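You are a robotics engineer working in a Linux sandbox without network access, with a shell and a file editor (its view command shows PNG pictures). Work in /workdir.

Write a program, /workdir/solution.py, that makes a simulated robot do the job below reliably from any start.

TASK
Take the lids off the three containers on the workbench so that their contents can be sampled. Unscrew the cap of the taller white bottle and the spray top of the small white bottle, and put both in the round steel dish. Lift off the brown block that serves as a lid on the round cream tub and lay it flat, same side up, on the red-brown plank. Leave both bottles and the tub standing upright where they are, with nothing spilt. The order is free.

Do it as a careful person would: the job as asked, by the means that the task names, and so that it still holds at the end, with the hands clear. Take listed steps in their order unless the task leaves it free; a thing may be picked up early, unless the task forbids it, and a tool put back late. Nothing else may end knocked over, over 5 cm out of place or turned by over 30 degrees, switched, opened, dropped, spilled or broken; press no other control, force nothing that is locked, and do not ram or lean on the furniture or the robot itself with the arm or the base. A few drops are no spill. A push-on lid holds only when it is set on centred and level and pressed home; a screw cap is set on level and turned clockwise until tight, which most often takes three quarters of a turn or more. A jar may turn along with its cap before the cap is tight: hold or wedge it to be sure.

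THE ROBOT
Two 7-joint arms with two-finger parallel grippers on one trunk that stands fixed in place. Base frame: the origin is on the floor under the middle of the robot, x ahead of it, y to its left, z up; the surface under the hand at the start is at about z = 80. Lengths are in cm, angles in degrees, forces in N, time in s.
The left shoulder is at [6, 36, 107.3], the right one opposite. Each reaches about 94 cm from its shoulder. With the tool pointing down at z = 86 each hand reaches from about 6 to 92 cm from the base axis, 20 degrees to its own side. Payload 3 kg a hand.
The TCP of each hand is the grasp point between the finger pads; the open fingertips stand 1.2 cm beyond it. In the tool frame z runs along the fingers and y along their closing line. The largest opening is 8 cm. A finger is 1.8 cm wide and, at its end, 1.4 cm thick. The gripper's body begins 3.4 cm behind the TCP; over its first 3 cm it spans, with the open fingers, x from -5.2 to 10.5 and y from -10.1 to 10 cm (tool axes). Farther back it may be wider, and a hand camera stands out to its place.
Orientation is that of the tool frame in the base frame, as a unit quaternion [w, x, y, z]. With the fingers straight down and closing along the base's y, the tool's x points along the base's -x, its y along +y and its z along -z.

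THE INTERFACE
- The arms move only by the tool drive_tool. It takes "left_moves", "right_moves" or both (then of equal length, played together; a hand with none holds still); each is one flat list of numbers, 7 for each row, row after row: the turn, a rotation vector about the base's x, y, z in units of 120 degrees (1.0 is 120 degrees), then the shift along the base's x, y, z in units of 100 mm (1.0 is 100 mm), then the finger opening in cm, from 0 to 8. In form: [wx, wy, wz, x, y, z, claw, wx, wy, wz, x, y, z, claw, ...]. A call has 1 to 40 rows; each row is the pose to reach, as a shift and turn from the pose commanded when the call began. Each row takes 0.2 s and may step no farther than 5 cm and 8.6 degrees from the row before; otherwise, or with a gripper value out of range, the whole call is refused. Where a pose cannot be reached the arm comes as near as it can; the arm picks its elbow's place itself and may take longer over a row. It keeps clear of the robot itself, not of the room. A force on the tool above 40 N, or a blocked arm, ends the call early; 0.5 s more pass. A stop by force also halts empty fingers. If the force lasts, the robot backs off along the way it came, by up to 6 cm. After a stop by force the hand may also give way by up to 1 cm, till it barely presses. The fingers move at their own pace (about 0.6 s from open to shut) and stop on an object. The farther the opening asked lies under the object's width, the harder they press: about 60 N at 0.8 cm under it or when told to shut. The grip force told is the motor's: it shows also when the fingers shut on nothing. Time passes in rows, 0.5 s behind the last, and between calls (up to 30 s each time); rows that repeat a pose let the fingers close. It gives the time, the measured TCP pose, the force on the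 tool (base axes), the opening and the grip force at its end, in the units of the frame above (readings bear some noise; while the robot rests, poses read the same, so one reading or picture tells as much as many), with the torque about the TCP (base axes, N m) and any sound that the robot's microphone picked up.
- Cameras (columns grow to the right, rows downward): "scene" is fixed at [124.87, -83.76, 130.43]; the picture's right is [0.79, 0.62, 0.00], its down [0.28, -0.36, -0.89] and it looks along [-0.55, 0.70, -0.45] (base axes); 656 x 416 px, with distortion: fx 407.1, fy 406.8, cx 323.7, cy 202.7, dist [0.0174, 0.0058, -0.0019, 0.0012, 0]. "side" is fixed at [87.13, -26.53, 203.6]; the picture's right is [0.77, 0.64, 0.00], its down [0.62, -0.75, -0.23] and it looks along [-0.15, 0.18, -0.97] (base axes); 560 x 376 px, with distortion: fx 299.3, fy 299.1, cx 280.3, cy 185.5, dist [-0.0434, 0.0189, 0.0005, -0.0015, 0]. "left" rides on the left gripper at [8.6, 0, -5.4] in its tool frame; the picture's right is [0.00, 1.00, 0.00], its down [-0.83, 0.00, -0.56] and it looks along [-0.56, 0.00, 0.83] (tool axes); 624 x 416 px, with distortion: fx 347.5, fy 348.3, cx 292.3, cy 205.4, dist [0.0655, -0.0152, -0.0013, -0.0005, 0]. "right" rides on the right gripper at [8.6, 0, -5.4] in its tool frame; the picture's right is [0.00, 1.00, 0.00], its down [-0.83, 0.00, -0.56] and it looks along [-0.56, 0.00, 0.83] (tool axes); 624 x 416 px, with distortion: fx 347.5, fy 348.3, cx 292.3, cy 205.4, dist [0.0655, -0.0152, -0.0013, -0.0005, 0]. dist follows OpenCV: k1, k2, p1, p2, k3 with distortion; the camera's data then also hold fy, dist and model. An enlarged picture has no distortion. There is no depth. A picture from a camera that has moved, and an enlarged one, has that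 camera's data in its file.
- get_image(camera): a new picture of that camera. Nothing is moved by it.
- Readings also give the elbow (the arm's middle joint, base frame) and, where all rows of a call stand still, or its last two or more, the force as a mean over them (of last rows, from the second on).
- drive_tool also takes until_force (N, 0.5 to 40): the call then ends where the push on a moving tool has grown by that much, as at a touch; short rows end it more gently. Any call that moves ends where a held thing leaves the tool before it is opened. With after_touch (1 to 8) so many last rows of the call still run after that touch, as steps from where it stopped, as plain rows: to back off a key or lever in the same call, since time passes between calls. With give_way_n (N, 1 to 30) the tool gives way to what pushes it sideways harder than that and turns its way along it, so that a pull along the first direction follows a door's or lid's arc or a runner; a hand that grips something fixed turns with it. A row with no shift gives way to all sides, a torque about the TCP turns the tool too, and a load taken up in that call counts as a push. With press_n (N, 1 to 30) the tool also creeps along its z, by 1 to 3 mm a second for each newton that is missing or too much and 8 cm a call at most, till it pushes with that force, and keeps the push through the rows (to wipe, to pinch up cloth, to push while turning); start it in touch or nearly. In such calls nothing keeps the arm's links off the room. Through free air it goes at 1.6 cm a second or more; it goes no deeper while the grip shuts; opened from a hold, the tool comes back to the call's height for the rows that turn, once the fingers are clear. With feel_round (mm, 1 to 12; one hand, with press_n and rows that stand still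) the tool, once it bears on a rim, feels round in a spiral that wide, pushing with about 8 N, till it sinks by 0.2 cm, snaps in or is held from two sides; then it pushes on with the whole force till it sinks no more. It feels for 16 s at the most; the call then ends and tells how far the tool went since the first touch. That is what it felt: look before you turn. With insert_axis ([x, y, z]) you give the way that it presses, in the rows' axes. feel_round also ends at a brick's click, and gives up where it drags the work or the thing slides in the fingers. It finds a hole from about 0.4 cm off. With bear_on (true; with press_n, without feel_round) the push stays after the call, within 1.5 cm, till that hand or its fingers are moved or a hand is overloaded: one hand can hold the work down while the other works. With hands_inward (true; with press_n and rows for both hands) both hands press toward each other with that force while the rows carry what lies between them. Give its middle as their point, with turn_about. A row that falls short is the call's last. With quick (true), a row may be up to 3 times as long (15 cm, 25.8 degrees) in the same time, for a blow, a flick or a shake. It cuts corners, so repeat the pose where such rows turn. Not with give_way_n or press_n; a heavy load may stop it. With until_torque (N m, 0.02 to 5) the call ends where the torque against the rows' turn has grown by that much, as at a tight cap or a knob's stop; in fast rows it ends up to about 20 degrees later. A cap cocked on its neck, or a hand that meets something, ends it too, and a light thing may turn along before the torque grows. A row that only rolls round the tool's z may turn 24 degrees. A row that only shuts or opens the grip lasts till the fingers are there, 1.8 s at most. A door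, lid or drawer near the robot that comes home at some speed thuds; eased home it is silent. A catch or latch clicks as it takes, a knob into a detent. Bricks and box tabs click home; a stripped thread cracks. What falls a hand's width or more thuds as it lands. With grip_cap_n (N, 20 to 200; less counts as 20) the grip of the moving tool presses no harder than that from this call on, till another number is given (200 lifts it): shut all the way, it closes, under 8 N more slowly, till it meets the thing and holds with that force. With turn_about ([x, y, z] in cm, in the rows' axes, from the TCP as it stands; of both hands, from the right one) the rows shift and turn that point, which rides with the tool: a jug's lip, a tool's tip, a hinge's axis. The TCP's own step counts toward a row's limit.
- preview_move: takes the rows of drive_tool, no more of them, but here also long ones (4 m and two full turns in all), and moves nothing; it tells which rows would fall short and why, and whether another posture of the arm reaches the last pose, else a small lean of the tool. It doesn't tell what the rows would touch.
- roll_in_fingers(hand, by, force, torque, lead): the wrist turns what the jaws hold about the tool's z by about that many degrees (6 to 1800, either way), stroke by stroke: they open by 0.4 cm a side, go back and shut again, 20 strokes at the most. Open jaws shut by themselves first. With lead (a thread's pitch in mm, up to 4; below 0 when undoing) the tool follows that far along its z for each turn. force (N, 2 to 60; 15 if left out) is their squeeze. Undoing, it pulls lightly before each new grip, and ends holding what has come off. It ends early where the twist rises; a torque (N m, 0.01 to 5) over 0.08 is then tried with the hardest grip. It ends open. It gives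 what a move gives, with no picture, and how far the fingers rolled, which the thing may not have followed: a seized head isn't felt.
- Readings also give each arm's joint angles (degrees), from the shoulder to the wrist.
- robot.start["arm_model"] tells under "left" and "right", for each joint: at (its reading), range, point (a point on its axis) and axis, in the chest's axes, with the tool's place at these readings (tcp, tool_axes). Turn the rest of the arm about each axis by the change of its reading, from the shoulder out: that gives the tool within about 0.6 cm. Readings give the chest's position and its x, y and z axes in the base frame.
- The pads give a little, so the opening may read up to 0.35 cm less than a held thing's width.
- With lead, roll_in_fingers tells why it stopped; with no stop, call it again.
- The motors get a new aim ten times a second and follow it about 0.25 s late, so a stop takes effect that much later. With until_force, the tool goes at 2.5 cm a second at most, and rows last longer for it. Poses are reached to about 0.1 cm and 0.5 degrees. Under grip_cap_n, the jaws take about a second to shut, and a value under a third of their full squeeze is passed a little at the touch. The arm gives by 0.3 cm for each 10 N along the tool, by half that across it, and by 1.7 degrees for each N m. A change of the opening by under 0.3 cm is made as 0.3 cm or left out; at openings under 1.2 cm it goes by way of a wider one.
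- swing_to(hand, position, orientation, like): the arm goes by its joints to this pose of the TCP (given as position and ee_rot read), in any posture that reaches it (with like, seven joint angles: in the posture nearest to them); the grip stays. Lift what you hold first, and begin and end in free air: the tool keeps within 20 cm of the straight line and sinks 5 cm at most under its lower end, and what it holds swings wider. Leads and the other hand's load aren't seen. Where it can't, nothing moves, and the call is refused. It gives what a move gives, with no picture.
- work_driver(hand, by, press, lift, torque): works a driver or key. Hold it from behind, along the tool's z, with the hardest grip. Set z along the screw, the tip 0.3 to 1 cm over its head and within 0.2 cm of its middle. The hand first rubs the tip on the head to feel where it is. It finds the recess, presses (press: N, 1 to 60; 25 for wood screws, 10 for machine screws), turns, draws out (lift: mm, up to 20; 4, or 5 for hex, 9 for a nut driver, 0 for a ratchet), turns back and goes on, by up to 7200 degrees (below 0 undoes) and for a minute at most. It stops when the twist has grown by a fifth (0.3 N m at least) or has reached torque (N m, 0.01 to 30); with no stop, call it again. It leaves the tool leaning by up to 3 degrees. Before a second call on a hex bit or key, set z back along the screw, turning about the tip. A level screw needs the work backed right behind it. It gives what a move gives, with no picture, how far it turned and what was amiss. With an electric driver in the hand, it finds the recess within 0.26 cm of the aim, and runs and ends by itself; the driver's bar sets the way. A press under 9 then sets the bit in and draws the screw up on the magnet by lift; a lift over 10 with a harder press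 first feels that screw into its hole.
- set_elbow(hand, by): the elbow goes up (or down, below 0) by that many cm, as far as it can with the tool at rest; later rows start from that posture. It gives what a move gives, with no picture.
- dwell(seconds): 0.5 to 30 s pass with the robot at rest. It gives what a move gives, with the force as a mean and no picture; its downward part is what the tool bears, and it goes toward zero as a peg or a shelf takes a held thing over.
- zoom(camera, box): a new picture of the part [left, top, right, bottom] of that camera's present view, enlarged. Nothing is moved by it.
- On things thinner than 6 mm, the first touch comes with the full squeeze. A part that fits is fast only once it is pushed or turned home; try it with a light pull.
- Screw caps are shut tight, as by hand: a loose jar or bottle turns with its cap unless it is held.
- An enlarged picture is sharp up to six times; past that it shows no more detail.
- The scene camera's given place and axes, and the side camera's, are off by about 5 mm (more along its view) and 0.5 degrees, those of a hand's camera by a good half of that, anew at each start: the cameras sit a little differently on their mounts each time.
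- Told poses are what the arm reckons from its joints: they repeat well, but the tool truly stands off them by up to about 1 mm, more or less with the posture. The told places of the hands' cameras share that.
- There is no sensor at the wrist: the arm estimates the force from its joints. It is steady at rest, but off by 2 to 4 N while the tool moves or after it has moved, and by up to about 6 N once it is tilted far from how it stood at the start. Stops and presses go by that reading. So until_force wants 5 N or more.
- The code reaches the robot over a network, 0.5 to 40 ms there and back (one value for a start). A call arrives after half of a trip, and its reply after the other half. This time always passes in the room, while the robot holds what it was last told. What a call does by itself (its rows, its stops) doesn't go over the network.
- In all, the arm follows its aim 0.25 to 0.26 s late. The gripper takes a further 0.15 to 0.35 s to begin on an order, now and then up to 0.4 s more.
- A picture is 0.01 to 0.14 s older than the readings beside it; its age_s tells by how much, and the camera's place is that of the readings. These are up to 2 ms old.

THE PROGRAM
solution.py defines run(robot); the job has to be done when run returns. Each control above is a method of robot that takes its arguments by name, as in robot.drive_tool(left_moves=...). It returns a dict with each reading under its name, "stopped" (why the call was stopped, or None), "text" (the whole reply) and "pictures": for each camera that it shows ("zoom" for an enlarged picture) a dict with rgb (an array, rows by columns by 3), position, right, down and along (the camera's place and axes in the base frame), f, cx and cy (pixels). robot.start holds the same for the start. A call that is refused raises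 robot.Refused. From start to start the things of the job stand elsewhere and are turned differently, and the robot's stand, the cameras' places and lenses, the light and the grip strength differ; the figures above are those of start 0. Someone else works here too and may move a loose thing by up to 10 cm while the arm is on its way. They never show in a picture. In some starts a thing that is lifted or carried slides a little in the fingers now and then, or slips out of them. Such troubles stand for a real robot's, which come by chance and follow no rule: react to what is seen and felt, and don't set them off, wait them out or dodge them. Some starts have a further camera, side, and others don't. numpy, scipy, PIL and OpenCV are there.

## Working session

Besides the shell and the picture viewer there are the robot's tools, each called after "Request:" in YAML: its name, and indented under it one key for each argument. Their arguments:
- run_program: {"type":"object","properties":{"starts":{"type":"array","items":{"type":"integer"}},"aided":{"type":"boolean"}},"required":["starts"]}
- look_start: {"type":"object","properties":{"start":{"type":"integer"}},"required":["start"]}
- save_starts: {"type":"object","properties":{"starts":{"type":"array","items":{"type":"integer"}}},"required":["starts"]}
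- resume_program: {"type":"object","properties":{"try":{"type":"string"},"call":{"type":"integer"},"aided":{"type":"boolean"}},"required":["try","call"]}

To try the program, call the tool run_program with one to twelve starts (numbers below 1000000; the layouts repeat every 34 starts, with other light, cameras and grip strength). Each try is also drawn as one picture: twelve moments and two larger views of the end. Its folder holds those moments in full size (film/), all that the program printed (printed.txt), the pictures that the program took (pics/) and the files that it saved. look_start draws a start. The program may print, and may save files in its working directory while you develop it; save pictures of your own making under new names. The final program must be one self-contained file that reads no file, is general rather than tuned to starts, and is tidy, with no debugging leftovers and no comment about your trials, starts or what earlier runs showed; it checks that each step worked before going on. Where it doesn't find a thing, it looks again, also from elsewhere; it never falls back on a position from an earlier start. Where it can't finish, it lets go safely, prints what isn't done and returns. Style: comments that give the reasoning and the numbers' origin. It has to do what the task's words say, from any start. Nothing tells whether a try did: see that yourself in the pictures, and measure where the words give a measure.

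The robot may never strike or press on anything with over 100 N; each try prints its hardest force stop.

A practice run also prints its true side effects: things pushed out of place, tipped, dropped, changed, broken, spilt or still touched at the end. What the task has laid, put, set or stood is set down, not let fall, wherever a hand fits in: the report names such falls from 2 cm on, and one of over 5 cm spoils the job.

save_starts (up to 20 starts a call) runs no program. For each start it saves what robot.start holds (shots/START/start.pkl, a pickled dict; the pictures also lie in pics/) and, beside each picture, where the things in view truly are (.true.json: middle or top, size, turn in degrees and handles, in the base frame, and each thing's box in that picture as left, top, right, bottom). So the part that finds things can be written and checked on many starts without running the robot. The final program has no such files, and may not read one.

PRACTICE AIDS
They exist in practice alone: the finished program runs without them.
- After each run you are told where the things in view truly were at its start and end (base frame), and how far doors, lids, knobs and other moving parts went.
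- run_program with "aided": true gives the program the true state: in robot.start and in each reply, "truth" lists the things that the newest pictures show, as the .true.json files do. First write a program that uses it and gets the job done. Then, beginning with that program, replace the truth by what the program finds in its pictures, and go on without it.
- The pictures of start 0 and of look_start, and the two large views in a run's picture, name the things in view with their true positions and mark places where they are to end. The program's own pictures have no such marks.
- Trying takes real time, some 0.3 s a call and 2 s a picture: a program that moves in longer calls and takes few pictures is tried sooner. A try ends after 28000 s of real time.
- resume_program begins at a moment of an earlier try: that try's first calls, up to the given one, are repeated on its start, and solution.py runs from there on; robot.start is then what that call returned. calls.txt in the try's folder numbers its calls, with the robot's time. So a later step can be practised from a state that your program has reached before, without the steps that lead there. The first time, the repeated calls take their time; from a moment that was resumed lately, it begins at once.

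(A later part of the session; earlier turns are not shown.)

```bash
cd /workdir && cat src/4_plan.py src/5_motion.py
```

```text
# ---------------------------------------------------------------- planning

HOLD_Z = 5.9        # the level hand's back box hangs 5.2 under the TCP, which leaves it 0.7 over the bench
STAND_OFF = 2.5     # the level hand comes down this far short of the bottle, then moves in
HOVER_Z = 23.0      # TCP height at which the hand, level or pointing down, clears the tallest thing (15.1)
CARRY_LIFT = 0.4    # a bottle is carried this far over the bench, so that it would stay upright if it slid


def posts_of(things, without=()):
    """The things as upright posts.  things maps names to (x, y, heading, height of the foot)."""
    posts = []
    for name, (x, y, heading, foot) in things.items():
        if name in without:
            continue
        if name in POSTS:
            posts += [(x, y, radius, BENCH + foot + top) for radius, top in POSTS[name]]
        else:
            size, count = (PLANK, 8) if name == "plank" else (BLOCK, 3)
            piece = size[0] / count
            for s in (np.arange(count) - (count - 1) / 2) * piece:
                centre = np.array([x, y]) + s * direction(heading)[:2]
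                posts.append((*centre, np.hypot(piece, size[1]) / 2, BENCH + foot + size[2]))
    return np.array(posts).reshape(-1, 4)


def raised(pose, height):
    return at_height(pose[0], height), pose[1]


# (TCP short of a spot, TCP height) at which that is in the middle of the picture: the camera sits
# 8.6 behind and 5.4 over the TCP and looks 34 degrees forward from straight down.
NEAR_VIEWS = ((15, 30), (8, 30), (22, 38))
HIGH_VIEWS = ((22, 38), (14, 38))


def viewpoints(xy, headings, ranges=NEAR_VIEWS):
    return [(at_height(xy[:2] - back * direction(heading)[:2], height), pointing_down(heading))
            for back, height in ranges for heading in headings]


@dataclass
class Opening:
    """How the two hands work on a bottle."""
    merit: float
    hold_heading: float
    hold_joints: np.ndarray     # right arm, hovering over its stand-off
    turn_heading: float         # left hand at the start of a stroke
    turn_lean: float
    stroke: int
    turn_joints: np.ndarray     # left arm, hovering over the top


def hold_poses(xy, heading):
    """Hover, stand-off and grasp of the holding hand."""
    grasp = at_height(xy, HOLD_Z), pointing_level(heading)
    short = grasp[0] - STAND_OFF * direction(heading), grasp[1]
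    return [raised(short, HOVER_Z), short, grasp]


def plan_strokes(left, bottle, xy, heading, posts, holder):
    """The longest stroke of the left hand over a bottle that is held along heading.  Its closing
    line stays within 45 degrees of square to the holder, so that the fingers miss that one's camera."""
    top = at_height(xy, bottle.grip_z)
    offsets = np.arange(-45, 46, 15)
    plans = []
    for facing, lean in ((heading, bottle.lean), (heading + 180, -bottle.lean)):
        poses = [(top, pointing_down(facing + offset, lean)) for offset in offsets]
        free = hand_clearance(poses, posts) >= MARGIN
        spans = [(a, b) for a, b in itertools.combinations(range(len(poses)), 2) if b - a >= 3 and free[a:b + 1].all()]
        for a, b in sorted(spans, key=lambda span: span[0] - span[1]):
            way = along([raised(poses[a], HOVER_Z), poses[a]])[:-1] + poses[a:b + 1]
            way += along([poses[b], raised(poses[b], HOVER_Z)])[1:]
            found = left.best_path(way, posts, holder)
            if found:
                stroke = int(offsets[b] - offsets[a])
                plans.append((found[0] + stroke / 45, facing + offsets[a], lean, stroke, found[1][0]))
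                break
    return max(plans, key=lambda plan: plan[0], default=None)


def plan_opening(left, right, bottle, xy, posts):
    """The best way to hold and unscrew a bottle at xy, or None."""
    holds = []
    for heading in range(-20, 121, 10):
        poses = hold_poses(xy, heading)
        if hand_clearance(poses[1:], posts).min() >= MARGIN:
            found = right.best_path(along(poses)[::-1], posts)
            if found:
                holds.append((found[0], heading, found[1]))
    plans = []
    for merit, heading, path in sorted(holds, key=lambda hold: -hold[0]):
        strokes = plan_strokes(left, bottle, xy, heading, posts, (right.balls(path[0])[0], right.radius))
        if strokes:
            plans.append(Opening(merit + strokes[0], heading, path[-1], *strokes[1:]))
        if len(plans) == 3:
            break
    return max(plans, key=lambda plan: plan.merit, default=None)


def plan_shift(left, bottle, start, end, posts):
    """How the left hand carries a bottle by its top from start to end: (poses, joints at hover).

    It moves along the closing line only.  Should the bottle slide down and scrape the bench, the
    pads' flat faces then keep it upright; across that line it would swing in them like a hinge.
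    Where the straight way is barred, it goes round a corner and turns there."""
    start, end = np.array(start[:2]), np.array(end[:2])
    aside = direction(bearing(end - start) + 90)[:2]
    for detour, lean in itertools.product((0, 4, -4, 8, -8), (0, -20, 20)):
        corners = [start, (start + end) / 2 + detour * aside, end] if detour else [start, end]
        legs = list(zip(corners, corners[1:]))
        line = np.vstack([np.linspace(at_height(a, 0), at_height(b, 0), 20) for a, b in legs])
        if post_clearance(line, bottle.radius, posts) < MARGIN:
            continue
        plans = []
        for facing in (90, -90):
            poses = [(at_height(xy, bottle.grip_z), pointing_down(bearing(b - a) + facing, lean))
                     for a, b in legs for xy in (a, b)]
            way = along([raised(poses[0], HOVER_Z), *poses, raised(poses[-1], HOVER_Z)], step=2.5)
            found = hand_clearance(way, posts).min() >= MARGIN and left.best_path(way, posts)
            if found:
                plans.append((found[0], poses, found[1][0]))
        if plans:
            return max(plans, key=lambda plan: plan[0])[1:]
    return None


def plan_station(left, right, bottle, xy, posts, is_bare):
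    """The nearest bare spot to which a bottle can be carried and where it can be opened with room to spare."""
    fallback = None
    wider = posts + [0, 0, 0.7, 0]      # the bottle may come to stand a little off the spot
    for reach in (4, 7, 10, 14, 18, 23, 29):
        if fallback and reach > 2 * fallback[1]:
            break
        plans = []
        for heading in range(90, 331, 30):
            spot = np.asarray(xy[:2]) + reach * direction(heading)[:2]
            opening = is_bare(spot) and plan_opening(left, right, bottle, spot, wider)
            if opening and plan_shift(left, bottle, xy, spot, wider) and plan_shift(left, bottle, spot, xy, wider):
                plans.append((opening.merit, spot))
        if plans:
            merit, spot = max(plans, key=lambda plan: plan[0])
            if merit > 8.0:             # of 12 at most: gaps of 2 and more, joints with slack, long strokes
                return spot
            fallback = fallback or (spot, reach)
    return fallback and fallback[0]


def low_way(start, goal, spin, lowest, posts, load):
    """From the pose start to over the spot goal, turning by spin on the way.  The load (balls in
    the tool frame) comes down as early as it and the hand clear the posts by 1.5, which allows for
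    its sliding in the fingers; should it slip out, it then has little way to fall."""
    balls = np.vstack([HAND, load])
    shift = np.r_[goal[:2] - start[0][:2], 0.0]
    steps = np.linspace(0, 1, 2 + int(max(np.linalg.norm(shift) / 2.0, abs(spin) / 8)))
    way = [(start[0] + shift * t, turn("z", spin * t) @ start[1]) for t in steps]
    heights = np.full(len(way), lowest)
    for i, pose in enumerate(way):
        while heights[i] < HOVER_Z and hand_clearance([raised(pose, heights[i])], posts, balls)[0] < 1.5:
            heights[i] += 0.5
    heights = np.maximum.accumulate(np.maximum(heights, np.r_[heights[0], heights[:-1]])[::-1])[::-1]
    return [raised(pose, height) for pose, height in zip(way, heights)]


BLOCK_GRIP = 1.75   # TCP over the block's underside: the fingertips end 0.5 over the tub, which is the wider


def block_way(grasp, things, shift, spin):
    """From the grasp to the pose in which the block lies on the plank, shift from its middle."""
    block, plank = things["block"], things["plank"]
    corners = box_surface(-BLOCK / 2, BLOCK / 2, 3.1) @ turn("z", block[2]).T + at_height(block, block[3] + BLOCK[2] / 2)
    load = np.c_[(corners - grasp[0]) @ grasp[1], np.zeros(len(corners))]
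    goal = plank[:2] + shift * direction(plank[2])[:2]
    way = low_way(grasp, goal, spin, PLANK[2] + BLOCK_GRIP + 1.5, posts_of(things, ("block", "plank")), load)
    return way + [raised(way[-1], PLANK[2] + BLOCK_GRIP)]


def plan_block(right, things):
    """How the right hand takes the block and lays it along the plank, as near the middle as it
    reaches: (grasp pose, shift along the plank, turn of the block, joints at hover), or None."""
    block, plank = things["block"], things["plank"]
    posts = posts_of(things, ("block", "plank") + ("tub",) * int(block[3] > PLANK[2]))
    align = (plank[2] - block[2] + 90) % 180 - 90
    toward = np.sign((right.shoulder[:2] - plank[:2]) @ direction(plank[2])[:2])
    for shift, lean in itertools.product((0, 3, 6, 9, 11.5, -4, -8), (0, -12, 12, -24, 24)):
        plans = []
        for heading, spin in itertools.product((block[2], block[2] + 180), (align, align - 180 * np.sign(align))):
            grasp = at_height(block, block[3] + BLOCK_GRIP), pointing_down(heading, lean)
            way = block_way(grasp, things, toward * shift, spin)
            poses = along([raised(grasp, HOVER_Z), grasp, *way[:-1:2], way[-1], raised(way[-1], HOVER_Z)])
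            found = hand_clearance(poses, posts).min() >= MARGIN and right.best_path(poses, posts)
            if found:
                plans.append((found[0] - abs(spin) / 90, grasp, toward * shift, spin, found[1][0]))
        if plans:
            return max(plans, key=lambda plan: plan[0])[1:]
    return None


TOP_LOAD = np.array([[0.0, 0.0, 0.0, 1.5]])     # a screw top between the pads, as a ball
DISH_GRIP = 1.4     # TCP height for setting a top down: the fingertips would be 0.2 under the dish's floor


def plan_dish(left, start, joints, things, taken, right):
    """The left hand's way from start to a free place in the dish, or None.  taken lists the places
    of tops that lie there; right is the other arm (its balls' centres and radii)."""
    dish, heading = things["dish"], bearing(-start[1][:, 0])
    posts = posts_of(things, ("dish", "cap", "spray top"))
    low = right[0][:, 2] < BENCH + HOVER_Z
    holder = np.c_[right[0][low, :2], right[1][low], right[0][low, 2] + right[1][low]]
    plans = []
    for spin in sorted(range(-120, 121, 30), key=abs):
        # 1.6 from the middle along the pads, so that the fingers stay on the floor (radius 3.9).
        side = 1.6 * direction(heading + spin)[:2]
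        gaps = [min([distance(dish[:2] + s * side, other) for other in taken], default=4.0) for s in (1, -1)]
        spot = dish[:2] + (side if gaps[0] >= gaps[1] else -side)
        way = low_way(start, spot, spin, 4.0, np.vstack([posts_of(things, ("cap", "spray top")), holder]), TOP_LOAD)
        down = way[-1][0], pointing_down(heading + spin)
        way += [down, raised(down, DISH_GRIP)]
        found = left.best_path(along([start, *way[::2], way[-1], raised(down, HOVER_Z)]), posts, right, joints)
        if found:
            plans.append((found[0] + 4 * min(max(gaps), 3.1) - abs(spin) / 90, way))
    return max(plans, key=lambda plan: plan[0])[1] if plans else None


def plan_pickup(left, name, things):
    """How the left hand takes a top off the bench: (grasp pose, joints at hover), or None.  The
    pads close across the way it lies; beside a bottle the hand leans away from that."""
    top, posts = things[name], posts_of(things, [name])
    for askew, lean in sorted(itertools.product((0, 20, -20, 45, -45, 70, -70, 90), (0, 15, -15, 30, -30, 45)),
                              key=lambda choice: abs(choice[0]) + abs(choice[1])):
        plans = []
        for heading in (top[2] + askew, top[2] + askew + 180):
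            axes = pointing_down(heading, lean)
            # The fingertips (1.2 long, 0.9 to each side) end 0.15 over the bench.
            grasp = at_height(top, top[3] + 0.15 - 1.2 * axes[2, 2] + 0.9 * abs(axes[2, 0])), axes
            poses = along([raised(grasp, HOVER_Z), grasp], step=2.5)
            found = hand_clearance(poses, posts).min() >= MARGIN / 2 and left.best_path(poses, posts - [0, 0, 0.5, 0])
            if found:
                plans.append((found[0], grasp, found[1][0]))
        if plans:
            return max(plans, key=lambda plan: plan[0])[1:]
    return None


# ---------------------------------------------------------------- moving the hands

ROW_TIME = 0.2


class Hand:
    """One arm's controls.  rig holds the robot, its last readings and the known things."""

    def __init__(self, rig, side):
        self.rig, self.side = rig, side
        self.kin = Kinematics(rig.reading, side)
        self.aim = self.pose            # the commanded pose, from which drive_tool's rows count
        self.claw = 8.0

    def read(self, name):
        return np.array(self.rig.reading[f"{self.side}_{name}"])

    @property
    def pose(self):
        w, x, y, z = self.read("ee_rot")
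        return self.read("position"), Rotation.from_quat([x, y, z, w]).as_matrix()

    @property
    def joints(self):
        return self.read("joint angles")

    @property
    def balls(self):
        return self.kin.balls(self.joints)[0], self.kin.radius

    def holds(self, width):
        """Whether the fingers press on something about that wide (the pads give by up to 0.35)."""
        return -0.5 < self.read("finger_gap") - width < 0.4 and self.read("finger_force") > 8

    def drive(self, poses, **options):
        """Play the poses as rows.  Gives why the robot stopped early, or None."""
        for first in range(0, len(poses), 40):
            rows = [[*Rotation.from_matrix(axes @ self.aim[1].T).as_rotvec(degrees=True) / 120,
                     *(position - self.aim[0]) / 10, self.claw] for position, axes in poses[first:first + 40]]
            stopped = self.rig.call("drive_tool", **{f"{self.side}_moves": np.ravel(rows).tolist()}, **options)
            self.aim = self.pose if stopped else poses[first:first + 40][-1]
            if stopped:
                return stopped
        return None

    def go(self, *poses, step=4.0, **options):
        """Go through the poses along straight lines; anything met on the way is trouble."""
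        stopped = self.drive(along([self.aim, *poses], step, 8.0)[1:], **options)
        miss = np.linalg.norm(self.pose[0] - poses[-1][0])
        if stopped or miss > 1.0:
            self.aim = self.pose
            raise Trouble(f"the {self.side} hand did not arrive: {stopped or 'out of reach'}")

    def nudge(self, shift, **options):
        self.go((self.aim[0] + shift, self.aim[1]), **options)

    def rise(self, height=HOVER_Z):
        if self.aim[0][2] < BENCH + height - 0.5:
            self.go(raised(self.aim, height))

    def set_claw(self, opening, force=None):
        self.claw = opening
        self.drive([self.aim], **({"grip_cap_n": force} if force else {}))

    def release(self):
        """Open by 1 only and slide the pads off backward: a thing can cling to a pad for a few
        seconds, and a finger that opened wide would take it along."""
        self.set_claw(min(8.0, float(self.read("finger_gap")) + 1.0))
        back = UP if self.aim[1][2, 2] < -0.5 else -self.aim[1][:, 2]
        self.nudge(STAND_OFF * back, step=0.8)

    def glide(self, pose, speed):
        """A straight move that starts and ends softly and peaks at that speed in cm/s."""
        (start, axes), shift = self.aim, pose[0] - self.aim[0]
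        ramp = np.linspace(0, np.pi, 4 + int(np.pi / 2 * np.linalg.norm(shift) / (ROW_TIME * speed)))
        stopped = self.drive([(start + shift * t, axes) for t in (1 - np.cos(ramp[1:])) / 2])
        if stopped:
            raise Trouble(f"the {self.side} hand did not arrive: {stopped}")

    def touch_down(self, height):
        """Lower to that TCP height and up to 0.5 beyond, ending at the first touch.  The force
        reading wanders by up to 4 in motion, hence 7."""
        if self.aim[0][2] > BENCH + height + 1.5:
            self.go(raised(self.aim, height + 1.2), step=2.0)
        return self.drive(between(self.aim, raised(self.aim, height - 0.5), 0.25, 8.0), until_force=7)

    def travel(self, pose, joints):
        """Go to a pose in free air and take up that posture.  The arm swings by its joints, at the
        lowest of several heights at which the swing keeps 3 from everything."""
        posts, other = posts_of(self.rig.things), self.rig.other(self).balls
        best = None
        for height in (HOVER_Z, HOVER_Z + 7, HOVER_Z + 14, HOVER_Z + 22):
            ends = [self.kin.follow(along([end, raised(end, max(height, end[0][2] - BENCH))]), q)
                    for end, q in ((self.aim, self.joints), (pose, joints))]
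            if all(len(end) for end in ends):
                swing = np.linspace(ends[0][0, -1], ends[1][0, -1], 25)
                room = self.kin.room(swing, posts, other)
                if best is None or room > best[0]:
                    best = room, height, swing
                if room >= 3:
                    break
        # From a tight spot, a swing that gets no tighter will do.
        if best is None or best[0] < min(0.0, self.kin.room(self.joints[None], posts, other) - 0.5):
            raise Trouble(f"no free way for the {self.side} hand")
        _, height, swing = best
        self.rise(height)
        # Short swings cannot stray far from the way that was checked.
        pieces = int(np.ceil(max(1.0, np.abs(swing[-1] - swing[0])[:6].max() / 70)))
        for q in np.linspace(swing[0], swing[-1], pieces + 1)[1:]:
            position, axes = self.kin.pose(q)
            x, y, z, w = Rotation.from_matrix(axes).as_quat()
            stopped = self.rig.call("swing_to", hand=self.side, position=position.tolist(),
                                    orientation=[float(v) for v in (w, x, y, z)], like=q.tolist())
            self.aim = self.pose
            if stopped:
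                raise Trouble(f"the {self.side} arm's swing was stopped: {stopped}")
        self.go(pose)

    def visit(self, poses, clear_of=None):
        """Travel to the first of the poses that the arm reaches with room to spare."""
        posts, other = posts_of(self.rig.things), self.rig.other(self).balls
        for pose in poses:
            paths = [path for path in self.kin.follow([pose], np.vstack([self.joints, self.kin.guesses(pose)]))
                     if self.kin.room(path, posts, other) >= 3
                     and (clear_of is None or self.kin.room(path, posts, clear_of) >= 3)]
            if paths:
                # An upright elbow (joint 3 near 0) first, then the shortest swing.
                path = min(paths, key=lambda p: 3 * abs(p[0, 2]) + np.abs(p[0] - self.joints).max() / 3)
                return self.travel(pose, path[0])
        raise Trouble(f"the {self.side} hand finds no place to go")

    def park(self):
        """Out of the other arm's way: high up in front of its own shoulder."""
        y = self.kin.shoulder[1]
        poses = [(at_height((42, y + np.sign(y) * out), 38), pointing_down(0)) for out in (4, 14)]
        if np.linalg.norm(self.aim[0] - poses[0][0]) > 0.1:
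            self.visit(poses)
```

```bash
cd /workdir && cat src/6_task.py dev/stub_eyes.py dev/build_aided.sh dev/vis.py dev/data.py dev/v5.py
```

```text
# ---------------------------------------------------------------- the job

MOVED = 0.8         # a thing found this far from where it was planned for has been moved: plan anew
CARRY_STEP = 2.0    # cm a row with a load: slow enough that a thing that slips out does not roll far


class Job:
    def __init__(self, robot):
        self.robot, self.reading = robot, dict(robot.start)
        self.left, self.right = Hand(self, "left"), Hand(self, "right")
        self.things = {}            # name: (x, y, heading, height of the foot over the bench)
        self.opened = set()         # bottles whose top is off
        self.homes = {}             # bottle: where it stood before it was carried off
        self.in_dish = {}           # top: its place from the dish's middle
        self.last_held = {}         # thing: where the hand last had it

    def call(self, control, **arguments):
        try:
            self.reading.update(getattr(self.robot, control)(**arguments))
        except self.robot.Refused as refusal:
            raise Trouble(f"{control} was refused: {refusal}") from refusal
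        return self.reading["stopped"]

    def other(self, hand):
        return self.right if hand is self.left else self.left

    def view(self, hand, name, headings, clear_of=None):
        """Look at a thing from over the bench, from the first of the headings that the arm reaches."""
        if name not in self.things:
            self.eyes.hunt(name)
        hand.visit(viewpoints(self.things[name], headings), clear_of)
        self.eyes.look(hand, need=name)

    def confirm(self, hand, name, planned):
        """Look again on the way to a thing; gives its fresh place unless it or a neighbour has been moved."""
        self.eyes.look(hand, need=name)
        for key, place in planned.items():
            moved = key not in self.things or distance(self.things[key], place) > MOVED
            if moved and distance(place, planned[name]) < 45:
                raise Trouble(f"the {key} has been moved")
        return self.things[name]

    def carry(self, hand, name, way):
        try:
            hand.go(*way, step=CARRY_STEP)
        finally:
            self.last_held[name] = hand.pose[0][:2]

    # ------------------------------------------------------------ the block

    def block_is_laid(self):
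        if "block" not in self.things or "plank" not in self.things:
            return False
        block, plank = self.things["block"], self.things["plank"]
        off = np.r_[block[:2] - plank[:2], 0] @ turn("z", plank[2])
        return block[3] == PLANK[2] and abs(off[0]) < (PLANK[0] - BLOCK[0]) / 2 and abs(off[1]) < 1.6

    def lay_block(self):
        hand = self.right
        self.left.park()
        self.view(hand, "plank", (0, -30, 30))
        self.view(hand, "block", (20, 0, 50))
        if self.block_is_laid():
            return
        planned = dict(self.things)
        plan = plan_block(hand.kin, planned)
        if plan is None:
            raise Trouble("no way to take the block to the plank")
        grasp, shift, spin, joints = plan
        hand.set_claw(8.0)
        hand.travel(raised(grasp, HOVER_Z), joints)
        for over in (HOVER_Z - planned["block"][3] - BLOCK_GRIP, 5.5):
            hand.go((grasp[0] + over * UP, grasp[1]))
            block = self.confirm(hand, "block", planned)
            grasp = np.r_[block[:2], grasp[0][2]], grasp[1]
        hand.go((grasp[0] + 4 * UP, grasp[1]))
        hand.go(grasp, until_force=10)
        hand.set_claw(0.0, force=200)
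        if not hand.holds(BLOCK[1]):
            raise Trouble("the fingers missed the block")
        way = block_way(grasp, self.things, shift, spin)
        del self.things["block"]
        self.carry(hand, "block", way[:-1])
        self.confirm(hand, "plank", {"plank": planned["plank"]})
        hand.touch_down(way[-1][0][2] - BENCH)
        if not hand.holds(BLOCK[1]):
            raise Trouble("the block slipped out")
        hand.release()
        self.things["block"] = np.array([*hand.pose[0][:2], planned["block"][2] + spin, PLANK[2]])
        hand.rise()
        self.eyes.look(hand, need="block")
        if not self.block_is_laid():
            raise Trouble("the block does not lie squarely on the plank")

    # ------------------------------------------------------------ the bottles

    def shift_bottle(self, name, goal):
        """Carry a bottle by its top to goal, just clear of the bench."""
        hand, bottle = self.left, BOTTLES[name]
        planned = dict(self.things)
        plan = plan_shift(hand.kin, bottle, planned[name], goal, posts_of(planned, [name]))
        if plan is None:
            raise Trouble(f"no free way to carry the {name}")
        poses, joints = plan
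        axes = poses[0][1]
        hand.set_claw(6.0)
        hand.travel((at_height(planned[name], HOVER_Z), axes), joints)
        place = self.confirm(hand, name, planned)
        hand.go((at_height(place, bottle.grip_z + 4.5), axes))
        place = self.confirm(hand, name, planned)
        hand.go((at_height(place, bottle.grip_z), axes), until_force=10)
        hand.set_claw(0.0, force=200)
        if not hand.holds(2 * bottle.lid_radius - 0.4 * (name in self.opened)):      # the bare neck is slimmer
            raise Trouble(f"the fingers missed the {name}")
        self.homes.setdefault(name, place[:2])
        try:
            hand.nudge(CARRY_LIFT * UP)
            for start, end in zip(poses[::2], poses[1::2]):
                hand.go((hand.aim[0], start[1]))
                hand.glide((end[0] + CARRY_LIFT * UP, end[1]), speed=6.0)
        finally:
            self.things[name] = np.array([*hand.pose[0][:2], 0.0, 0.0])
            hand.drive([raised(hand.aim, bottle.grip_z)])
        dbg("carried", name, hand)
        hand.release()
        hand.rise()
        self.eyes.look(hand, need=name)
        if distance(self.things[name], goal) > 1.2:
            raise Trouble(f"the {name} did not get there")

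    def hold_bottle(self, name, plan):
        """Bring the right hand's fingers round the bottle while the left hand's camera watches."""
        hand, planned = self.right, dict(self.things)
        hover, short, _ = hold_poses(planned[name], plan.hold_heading)
        holder = hand.kin.balls(plan.hold_joints)[0], hand.kin.radius
        self.left.visit(viewpoints(planned[name], (-90, -60, -120, -30)), clear_of=holder)
        hand.set_claw(8.0)
        hand.travel(hover, plan.hold_joints)
        place = self.confirm(self.left, name, planned)
        _, short, _ = hold_poses(place, plan.hold_heading)
        hand.go(raised(short, 17.0))
        self.confirm(self.left, name, planned)
        hand.go(short, step=1.5)
        place = self.confirm(hand, name, planned)
        hand.go(hold_poses(place, plan.hold_heading)[2], step=1.0)
        hand.set_claw(0.0, force=200)
        if not hand.holds(2 * BOTTLES[name].radius):
            raise Trouble(f"the holding hand missed the {name}")

    def unscrew(self, name, plan):
        """Turn the top off stroke by stroke; ends with it in the left hand, clear of the neck."""
        hand, bottle = self.left, BOTTLES[name]
        open_claw = 2 * bottle.lid_radius + 1.2
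        first = pointing_down(plan.turn_heading, plan.turn_lean)
        hand.set_claw(open_claw + 0.6)
        hand.travel((at_height(self.things[name], HOVER_Z), first), plan.turn_joints)
        place = self.confirm(hand, name, {name: self.things[name]})
        hand.go((at_height(place, bottle.grip_z + 4.5), first))
        top = at_height(self.confirm(hand, name, {name: place}), bottle.grip_z)
        hand.go((top, first), until_force=10)
        pitch = 0.4 * plan.stroke / 360         # the thread rises 0.4 a turn
        for turned in range(0, 900, plan.stroke):
            hand.set_claw(0.0, force=200)
            if not hand.holds(2 * bottle.lid_radius):
                raise Trouble(f"the fingers missed the {bottle.lid}")
            # Once the top is loose, 0.25 more than the thread's rise keeps a pull of 3 on it, so
            # that it comes off where the thread ends instead of being wrenched there.
            loose = turned >= 45
            shares = np.linspace(0, 1, int(plan.stroke / 7.5) + 1)[1:]
            rows = [(top + (pitch + 0.25 * loose) * min(1.0, 0.4 + share) * UP, turn("z", share * plan.stroke) @ first)
                    for share in shares]
            stopped = hand.drive(rows, **({"until_torque": 0.6} if loose else {}))
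            dbg("stroke", stopped, hand)
            # Pulled by 0.7, a top that is still on its thread follows by 0.45 at most.
            before = hand.pose[0][2]
            hand.drive([(hand.aim[0] + 0.7 * UP, hand.aim[1])])
            dbg("pull", hand.pose[0][2] - before, hand)
            if hand.pose[0][2] - before > 0.55:
                stopped = hand.drive(between(hand.aim, raised(hand.aim, bottle.grip_z + 2.5), 0.5, 8.0), until_force=10)
                self.last_held[bottle.lid] = top[:2]
                if not hand.holds(2 * bottle.lid_radius):
                    raise Trouble(f"the {bottle.lid} slipped out")
                if not stopped:
                    self.opened.add(name)
                    return
            hand.drive([(top + pitch * UP, hand.aim[1])])
            hand.set_claw(open_claw)
            top = top + pitch * UP * (turned < 360)
            hand.go((top, first))
        raise Trouble(f"the {bottle.lid} does not come off")

    def put_in_dish(self, lid):
        """Set the top in the left hand down in the dish, following the dish if that has been moved."""
        hand, width = self.left, float(self.left.read("finger_gap"))
        for _ in range(3):
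            dish = self.things["dish"]
            taken = [dish[:2] + offset for offset in self.in_dish.values()]
            way = plan_dish(hand.kin, hand.aim, hand.joints, self.things, taken, self.right.balls)
            if way is None:
                raise Trouble("no way to the dish")
            self.carry(hand, lid, way[:-1])
            self.eyes.look(hand, need="dish")
            if distance(self.things["dish"], dish) < MOVED:
                break
        hand.touch_down(DISH_GRIP)
        if not hand.holds(width):
            raise Trouble(f"the {lid} slipped out")
        self.in_dish[lid] = hand.pose[0][:2] - self.things["dish"][:2]
        hand.release()
        hand.rise()

    def let_go_of_bottle(self):
        hand = self.right
        hand.release()
        hand.set_claw(8.0)
        hand.rise()

    def open_bottle(self, name):
        bottle, arms = BOTTLES[name], (self.left.kin, self.right.kin)
        self.right.park()
        self.view(self.left, "dish", (0, -30, 30))
        self.view(self.left, name, (-30, -60, 0))
        if name in self.opened:
            return
        plan = plan_opening(*arms, bottle, self.things[name][:2], posts_of(self.things, [name]))
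        if plan is None:
            spot = plan_station(*arms, bottle, self.things[name][:2], posts_of(self.things, [name]), self.eyes.is_bare)
            if spot is None:
                raise Trouble(f"no spot where both hands can work on the {name}")
            self.shift_bottle(name, spot)
            plan = plan_opening(*arms, bottle, self.things[name][:2], posts_of(self.things, [name]))
            if plan is None:
                raise Trouble(f"the hands cannot work on the {name} here")
        self.hold_bottle(name, plan)
        self.unscrew(name, plan)
        self.put_in_dish(bottle.lid)
        self.left.park()
        self.let_go_of_bottle()

    def fetch_top(self, lid):
        """Find a top that has slipped out and put it in the dish."""
        hand = self.left
        self.right.park()
        self.view(hand, "dish", (0, -30, 30))
        self.eyes.hunt(lid)
        dish = self.things["dish"]
        if distance(self.things[lid], dish) < 5.5:
            self.in_dish[lid] = self.things.pop(lid)[:2] - dish[:2]
            return
        self.view(hand, lid, (-30, -60, 0, 30, -90))
        planned = dict(self.things)
        plan = plan_pickup(hand.kin, lid, planned)
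        if plan is None:
            raise Trouble(f"no way to take the {lid} where it lies")
        grasp, joints = plan
        hand.set_claw(5.0)
        hand.travel(raised(grasp, HOVER_Z), joints)
        for over in (14.0, 5.0):
            hand.go((grasp[0] + over * UP, grasp[1]))
            grasp = np.r_[self.confirm(hand, lid, planned)[:2], grasp[0][2]], grasp[1]
        hand.go((grasp[0] + 3.5 * UP, grasp[1]))
        hand.go(grasp, until_force=10)
        hand.set_claw(0.0, force=200)
        if hand.read("finger_gap") < 1.0:
            raise Trouble(f"the fingers missed the {lid}")
        del self.things[lid]
        self.put_in_dish(lid)

    def put_back(self, name):
        self.right.park()
        self.view(self.left, name, (-30, -60, 0))
        if distance(self.things[name], self.homes[name]) > 1.2:
            self.shift_bottle(name, self.homes[name])
        del self.homes[name]

    # ------------------------------------------------------------ the whole

    def withdraw(self):
        """Let go and get clear, the upper hand first."""
        for hand in (self.left, self.right):
            hand.aim = hand.pose
            if hand.aim[1][2, 2] > -0.5 and hand.aim[0][2] < BENCH + 10:
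                self.let_go_of_bottle()
            else:
                hand.release()
                hand.rise()
            hand.park()

    def steps_left(self):
        """What is still to do, as (what that means, step, its arguments)."""
        steps = [] if self.block_is_laid() else [("the block is not on the plank", self.lay_block)]
        for name, bottle in BOTTLES.items():
            if name not in self.opened:
                steps.append((f"the {name} is still shut", self.open_bottle, name))
            elif bottle.lid not in self.in_dish:
                steps.append((f"the {bottle.lid} is not in the dish", self.fetch_top, bottle.lid))
            if name in self.homes:
                steps.append((f"the {name} is not back in its place", self.put_back, name))
        return steps

    def inspect(self):
        """Look the finished work over; whatever is amiss shows up in steps_left."""
        self.right.park()
        for name in ("dish", *BOTTLES):
            self.view(self.left, name, (-30, -60, 0))
        self.left.park()
        for name in ("tub", "block"):
            self.view(self.right, name, (20, 0, 50, -30))

    def work(self):
        failures = collections.Counter()
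        inspected = False
        while True:
            # A step that has failed twice waits for the others, which may clear its way.
            steps = [step for step in self.steps_left() if failures[step[0]] < 5]
            steps.sort(key=lambda step: failures[step[0]] // 2)
            if not steps and (inspected or failures["inspect"] >= 2):
                return
            label, step, *arguments = steps[0] if steps else ("inspect", self.inspect)
            try:
                step(*arguments)
                inspected = not steps
            except Trouble as trouble:
                print(f"{trouble}; looking again")
                failures[label] += 1
                self.withdraw()


def run(robot):
    job = Job(robot)
    job.eyes.survey()
    job.work()
    job.left.park()
    job.right.park()
    for label, *_ in job.steps_left():
        print("not done:", label)


NAMES={'refill bottle':'tall bottle','small spray bottle':'spray bottle','steel parts dish':'dish','screw tub':'tub','sanding block':'block','hardwood plank':'plank','bottle cap':'cap','sprayer collar':'spray top'}
def truth_of(r):
    return {NAMES[t['name']]:t for t in r.get('truth',[]) if t['name'] in NAMES}
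JOB=[]
def dbg(tag,v,hand):
    T=truth_of(hand.rig.reading)
    if tag=='carried':
        hand.rig.eyes.snap(hand,'carried'); T=truth_of(hand.rig.reading)
        print('   carried',v,T.get(v,{}).get('tilt'),(np.array(T[v]['centre'])-hand.pose[0]).round(1) if v in T else None); return
    if not(isinstance(v,str) and tag=='stroke'): return
    print('   ',tag,v if not isinstance(v,float) else round(v,2),hand.read('position'),hand.read('contact_force'),hand.read('wrist_torque')[2],hand.read('finger_gap'),hand.read('finger_force'),[(k[:5],T[k]['centre'][2],T[k]['yaw']) for k in T if distance(T[k]['centre'],hand.pose[0])<2.5])
class Eyes:
    def __init__(s,rig):
        s.rig=rig; s.prev=truth_of(rig.reading); s.n=0
        call=rig.call
        def wrapped(control,**a):
            before={h.side:(h.pose,h.claw) for h in(rig.left,rig.right)}
            out=call(control,**a); s.n+=1
            T=truth_of(rig.reading); hands=(rig.left,rig.right)
            for k,t in T.items():
                if k in s.prev:
                    c0,c1=np.array(s.prev[k]['centre']),np.array(t['centre']); d=c1-c0
                    near=[h for h in hands if np.linalg.norm(before[h.side][0][0]-c0)<9 and h.claw==0]
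                    ds=[np.linalg.norm(d)]+[np.linalg.norm((c1-h.pose[0])@h.pose[1]-(c0-before[h.side][0][0])@before[h.side][0][1]) for h in near]
                    if min(ds)>0.45 and not(k=='spray top' and c1[2]<82 and min(ds)<1.2):
                        print('JUMP call',s.n,'t',rig.reading['t'],k,'held' if near else '',round(min(ds),1),s.prev[k]['centre'],t['centre'],s.prev[k]['yaw'],t['yaw'],t['tilt'],'dist',[(round(float(np.linalg.norm(before[h.side][0][0]-c0))),round(float(np.linalg.norm(h.pose[0]-c0)))) for h in hands],out)
            for h in hands:
                if h.claw==0 and h.read('finger_force')<8: print('LOOSE',s.n,rig.reading['t'],h.side,h.read('finger_gap'))
            s.prev.update(T)
            return out
        rig.call=wrapped
    def snap(s,hand,tag):
        import pickle
        s.rig.call('get_image',camera=hand.side); r=s.rig.reading
        s.k=getattr(s,'k',0)+1
        d={k:v for k,v in r.items() if k!='text'}; d['all']=dict(s.prev); d['tag']=tag; d['side']=hand.side
        pickle.dump(d,open(f'v{s.k:03d}.pkl','wb'))
    def survey(s):
        import pickle
        pickle.dump(s.rig.robot.start,open('v000.pkl','wb'))
        s.look(None)
        for hand,spots in((s.rig.left,((66,48,30),(68,28,-35),(66,18,-90))),(s.rig.right,((72,-34,-30),(73,-24,25),(72,-12,70)))):
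            for x,y,h in spots:
                try: hand.visit([(at_height(np.array([x,y])-back*direction(h)[:2],38),pointing_down(h)) for back in(22,14)])
                except Trouble as t: print(t); continue
                s.snap(hand,'survey')
            hand.park()
    def hunt(s,name):
        hand=s.rig.right if name in('block','plank') else s.rig.left
        for h in(-30,-90,20):
            hand.visit(viewpoints(s.rig.last_held.get(name,np.array([65,20])),(h,-30,0))); s.look(hand,name)
        print('hunted',name,s.prev[name])
    def look(s,hand,need=None):
        if hand: s.snap(hand,str(need))
        for k,t in s.prev.items():
            if k in('cap','spray top') and k!=need: continue
            if k=='block' and s.rig.right.claw==0 and s.rig.right.holds(6.2): continue
            foot=max(0,t['foot_top_z'][0]-80)
            if k=='block': foot=min((0,PLANK[2],TUB_HEIGHT),key=lambda f:abs(f-foot))
            s.rig.things[k]=np.array([*t['centre'][:2],t['yaw'],foot])
    def is_bare(s,p): return p[0]>54
cd /workdir; cat src/1_head.py src/2_kin.py dev/stub_eyes.py src/4_plan.py src/5_motion.py src/6_task.py > solution.py
import sys,time; sys.path.insert(0,'/workdir/dev')
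from data import *
for f in('1_head','2_kin','3_vision','4_plan','3b_eyes'): exec(compile(open(f'/workdir/src/{f}.py').read(),f,'exec'))
SIDES=('left','right')
def pose_of(d,s):
    w,x,y,z=d[s+'_ee_rot']; return np.array(d[s+'_position']),Rotation.from_quat([x,y,z,w]).as_matrix()
def mkview(d,side,kins,mounts):
    o=SIDES[side=='left']; k=kins[o]
    C=[k.balls(np.array(d[o+'_joint angles']))[0][k.link<7]]; R=[k.radius[k.link<7]+1.0]
    H=HAND[(HAND[:,2]<-3)]; C.append(placed(H,pose_of(d,o))); R.append(H[:,3]+1.0)
    for s in SIDES:
        F=finger_balls(d[s+'_finger_gap']); C.append(placed(F,pose_of(d,s))); R.append(F[:,3])
    return View(d['pictures'][side],mounts[SIDES.index(side)],np.c_[np.vstack(C),np.concatenate(R)])
def setup(run):
    D=load(run); kins={s:Kinematics(D[0],s) for s in SIDES}; mounts=np.zeros((2,6))
    V=[mkview(D[0],s,kins,mounts) for s in SIDES]+[mkview(d,d['side'],kins,mounts) for d in D[1:] if d['tag']=='survey']
    return D,kins,mounts,V
def tplace(t,k=None):
    return np.array([*t['centre'][:2],t['yaw'],max(0,t['foot_top_z'][0]-80)])
RUNS=['016_start2']+[f'017_start{s}' for s in(3,6,7,8,9,11,12,13,16,19)]

class FakeJob:
    def __init__(s): s.things={}; s.opened=set(); s.lost=set()
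    def in_dish(s,lid): return lid in s.things and s.things[lid][3]>0
import pickle,glob,numpy as np,cv2
def load(run):
    return [pickle.load(open(f,'rb')) for f in sorted(glob.glob(f'/workdir/runs/{run}/v*.pkl'))]
def mont(ims,nc,name='dev/v.png',size=(624,416)):
    a=[cv2.resize(i if i.ndim==3 else cv2.cvtColor(i,cv2.COLOR_GRAY2RGB),size,interpolation=cv2.INTER_AREA) for i in ims]
    while len(a)%nc: a.append(np.zeros_like(a[0]))
    cv2.imwrite('/workdir/'+name,np.vstack([np.hstack(a[i:i+nc]) for i in range(0,len(a),nc)])[:,:,::-1])
from vis import *
for run in RUNS[int(sys.argv[1])::2]:
    D,kins,mounts,V=setup(run); calibrate(V,mounts); A=D[1]['all']; j=FakeJob(); e=Eyes(j); out=run[4:]
    for n in ("plank", "tall bottle", "dish", "spray bottle", "tub", "block"):
        t=time.time(); f=e.find(n,V)
        if f: e.note(n,f)
        wrong=[g.support for g in e.last_fits if distance(g.place,A[n]['centre'])>2.5 or abs(g.place[3]-tplace(A[n])[3])>1]
        out+=f" | {n[:5]} "+(f"{distance(f.place,A[n]['centre']):.2f} s{f.support:.2f}" if f else 'NONE')+f" w{max(wrong,default=0):.2f} {time.time()-t:.0f}s"
    print(out,flush=True)
```

View /workdir/runs/017_start7/film.png

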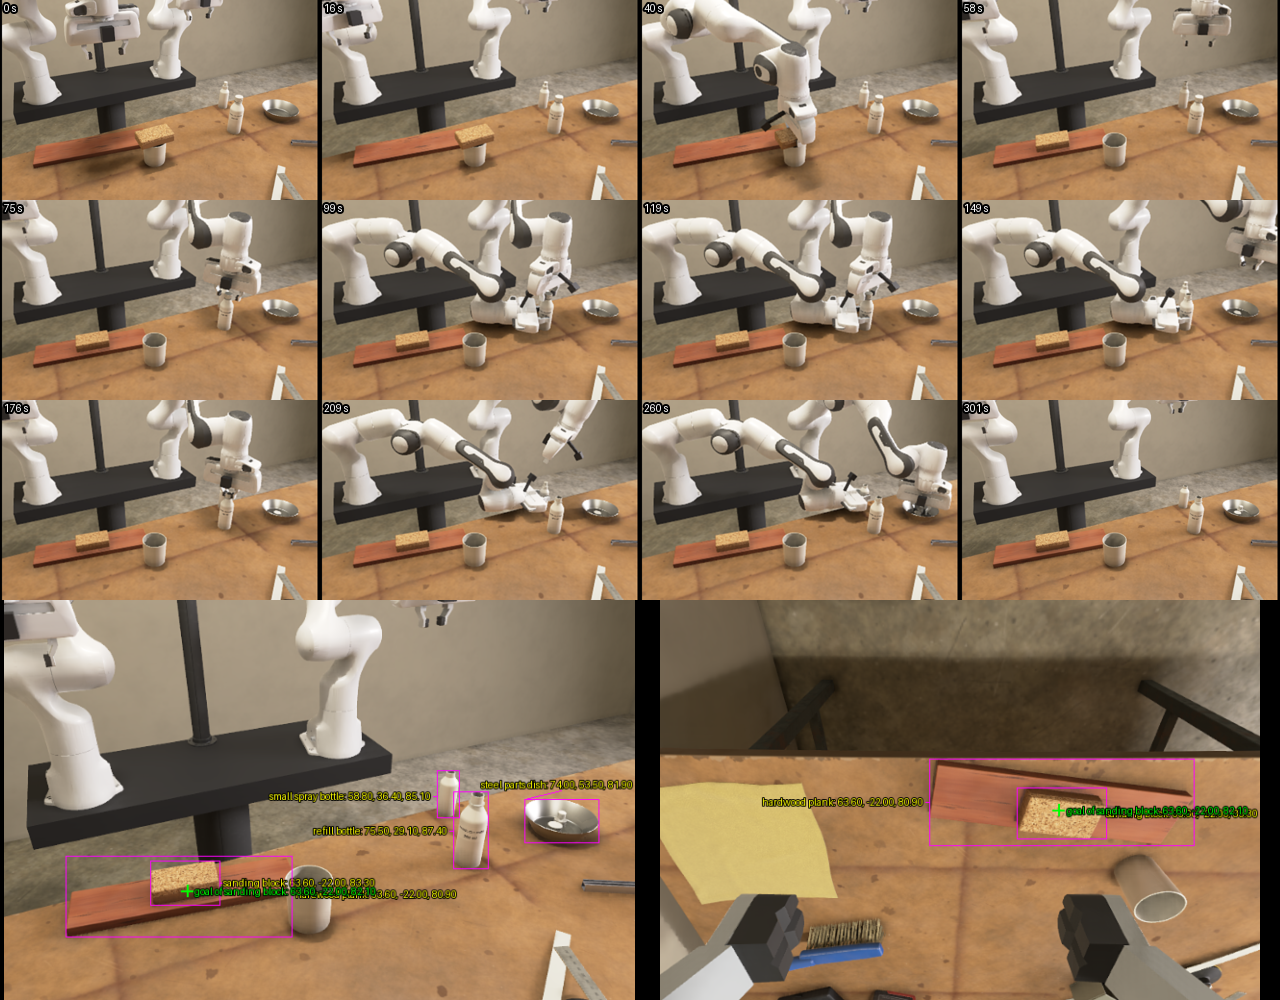

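```bash
cd /workdir && ls runs/017_start7 | head -20 && cat runs/017_start7/printed.txt | cut -c1-220 | head -30; head -c 1500 runs/017_start7/calls.txt; cat dev/t3.py
```

```text
calls.txt
film
film.png
pics
printed.txt
solution.py
v000.pkl
v001.pkl
v002.pkl
v003.pkl
v004.pkl
v005.pkl
v006.pkl
v007.pkl
v008.pkl
v009.pkl
v010.pkl
v011.pkl
v012.pkl
v013.pkl
   carried tall bottle 0 [ 0.  -0.  -7.2]
   carried tall bottle 0 [ 0.  -0.  -7.2]
1 1.3 s swing_to
2 2.0 s drive_tool
3 2.0 s get_image
4 4.4 s swing_to
5 5.2 s drive_tool
6 5.2 s get_image
7 7.1 s swing_to
8 7.9 s drive_tool
9 7.9 s get_image
10 10.7 s swing_to
11 11.4 s drive_tool
12 13.3 s swing_to
13 14.0 s drive_tool
14 14.0 s get_image
15 16.3 s swing_to
16 17.0 s drive_tool
17 17.0 s get_image
18 18.9 s swing_to
19 19.6 s drive_tool
20 19.6 s get_image
21 21.8 s swing_to
22 22.5 s drive_tool
23 24.6 s swing_to
24 26.0 s drive_tool
25 26.1 s get_image
26 28.6 s swing_to
27 30.1 s drive_tool
28 30.1 s get_image
29 31.1 s drive_tool
30 33.4 s swing_to
31 34.1 s drive_tool
32 34.9 s drive_tool
33 34.9 s get_image
34 35.8 s drive_tool
35 35.8 s get_image
36 36.5 s drive_tool
37 38.7 s drive_tool
38 40.3 s drive_tool
39 44.0 s drive_tool
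40 44.0 s get_image
41 46.4 s drive_tool
42 47.5 s drive_tool
43 48.4 s drive_tool
44 49.3 s drive_tool
45 50.8 s drive_tool
46 50.8 s get_image
47 53.0 s swing_to
48 53.8 s drive_tool
49 55.7 s swing_to
50 56.4 s drive_tool
51 56.4 s get_image
52 57.6 s swing_to
53 58.3 s drive_tool
54 58.3 s get_image
55 60.7 s drive_tool
56 62.4 s swing_to
57 63.1 s drive_tool
58 63.1 s get_image
59 64.0 s drive_tool
60 64.0 s get_image
61 66.3 s drive_tool
62 68.0 s drive_tool
63 68.7 s drive_tool
64 69.4 s drive_tool
65 71.5 s drive_tool
66 72.2 s drive_tool
67 72.2 s get_image
68 73.4 s drive_tool
69 74.3 s drive_tool
70 75.4 s drive_tool
71 76.5 s drive_tool
72 76.5 s get_image
73 78.6 s swing_to
74 79.3 s drive_tool
75 80.0 s drivimport sys,json,glob,pickle,time
for f in('1_head','2_kin','4_plan'): exec(open(f'src/{f}.py').read())
N={'refill bottle':'tall bottle','small spray bottle':'spray bottle','steel parts dish':'dish','screw tub':'tub','sanding block':'block','hardwood plank':'plank'}
for s in range(int(sys.argv[1]),34,2):
    st=pickle.load(open(f'shots/{s}/start.pkl','rb'))
    T={N[t['name']]:np.array([*t['centre'][:2],t['yaw'],0]) for f in glob.glob(f'shots/{s}/pics/*.true.json') for t in json.load(open(f))['things'] if t['name'] in N}
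    T['block']=T['plank']+[0,0,0,1.8]
    L,R=Kinematics(st,'left'),Kinematics(st,'right'); out=f'{s:2d}'
    for n,b in BOTTLES.items():
        t=time.time(); posts=posts_of(T,[n]); xy=T[n][:2]
        o=plan_opening(L,R,b,xy,posts); out+=f' | {xy}'
        if not o:
            sp=plan_station(L,R,b,xy,posts,lambda p:p[0]>53)
            if sp is None: out+=' NONE'; continue
            out+=f' MOVE {distance(sp,xy):.0f}'; o=plan_opening(L,R,b,sp,posts)
        out+=f' m{o.merit:.1f} h{o.hold_heading} s{o.stroke} l{o.turn_lean:.0f} {time.time()-t:.0f}s'
    print(out,flush=True)
```

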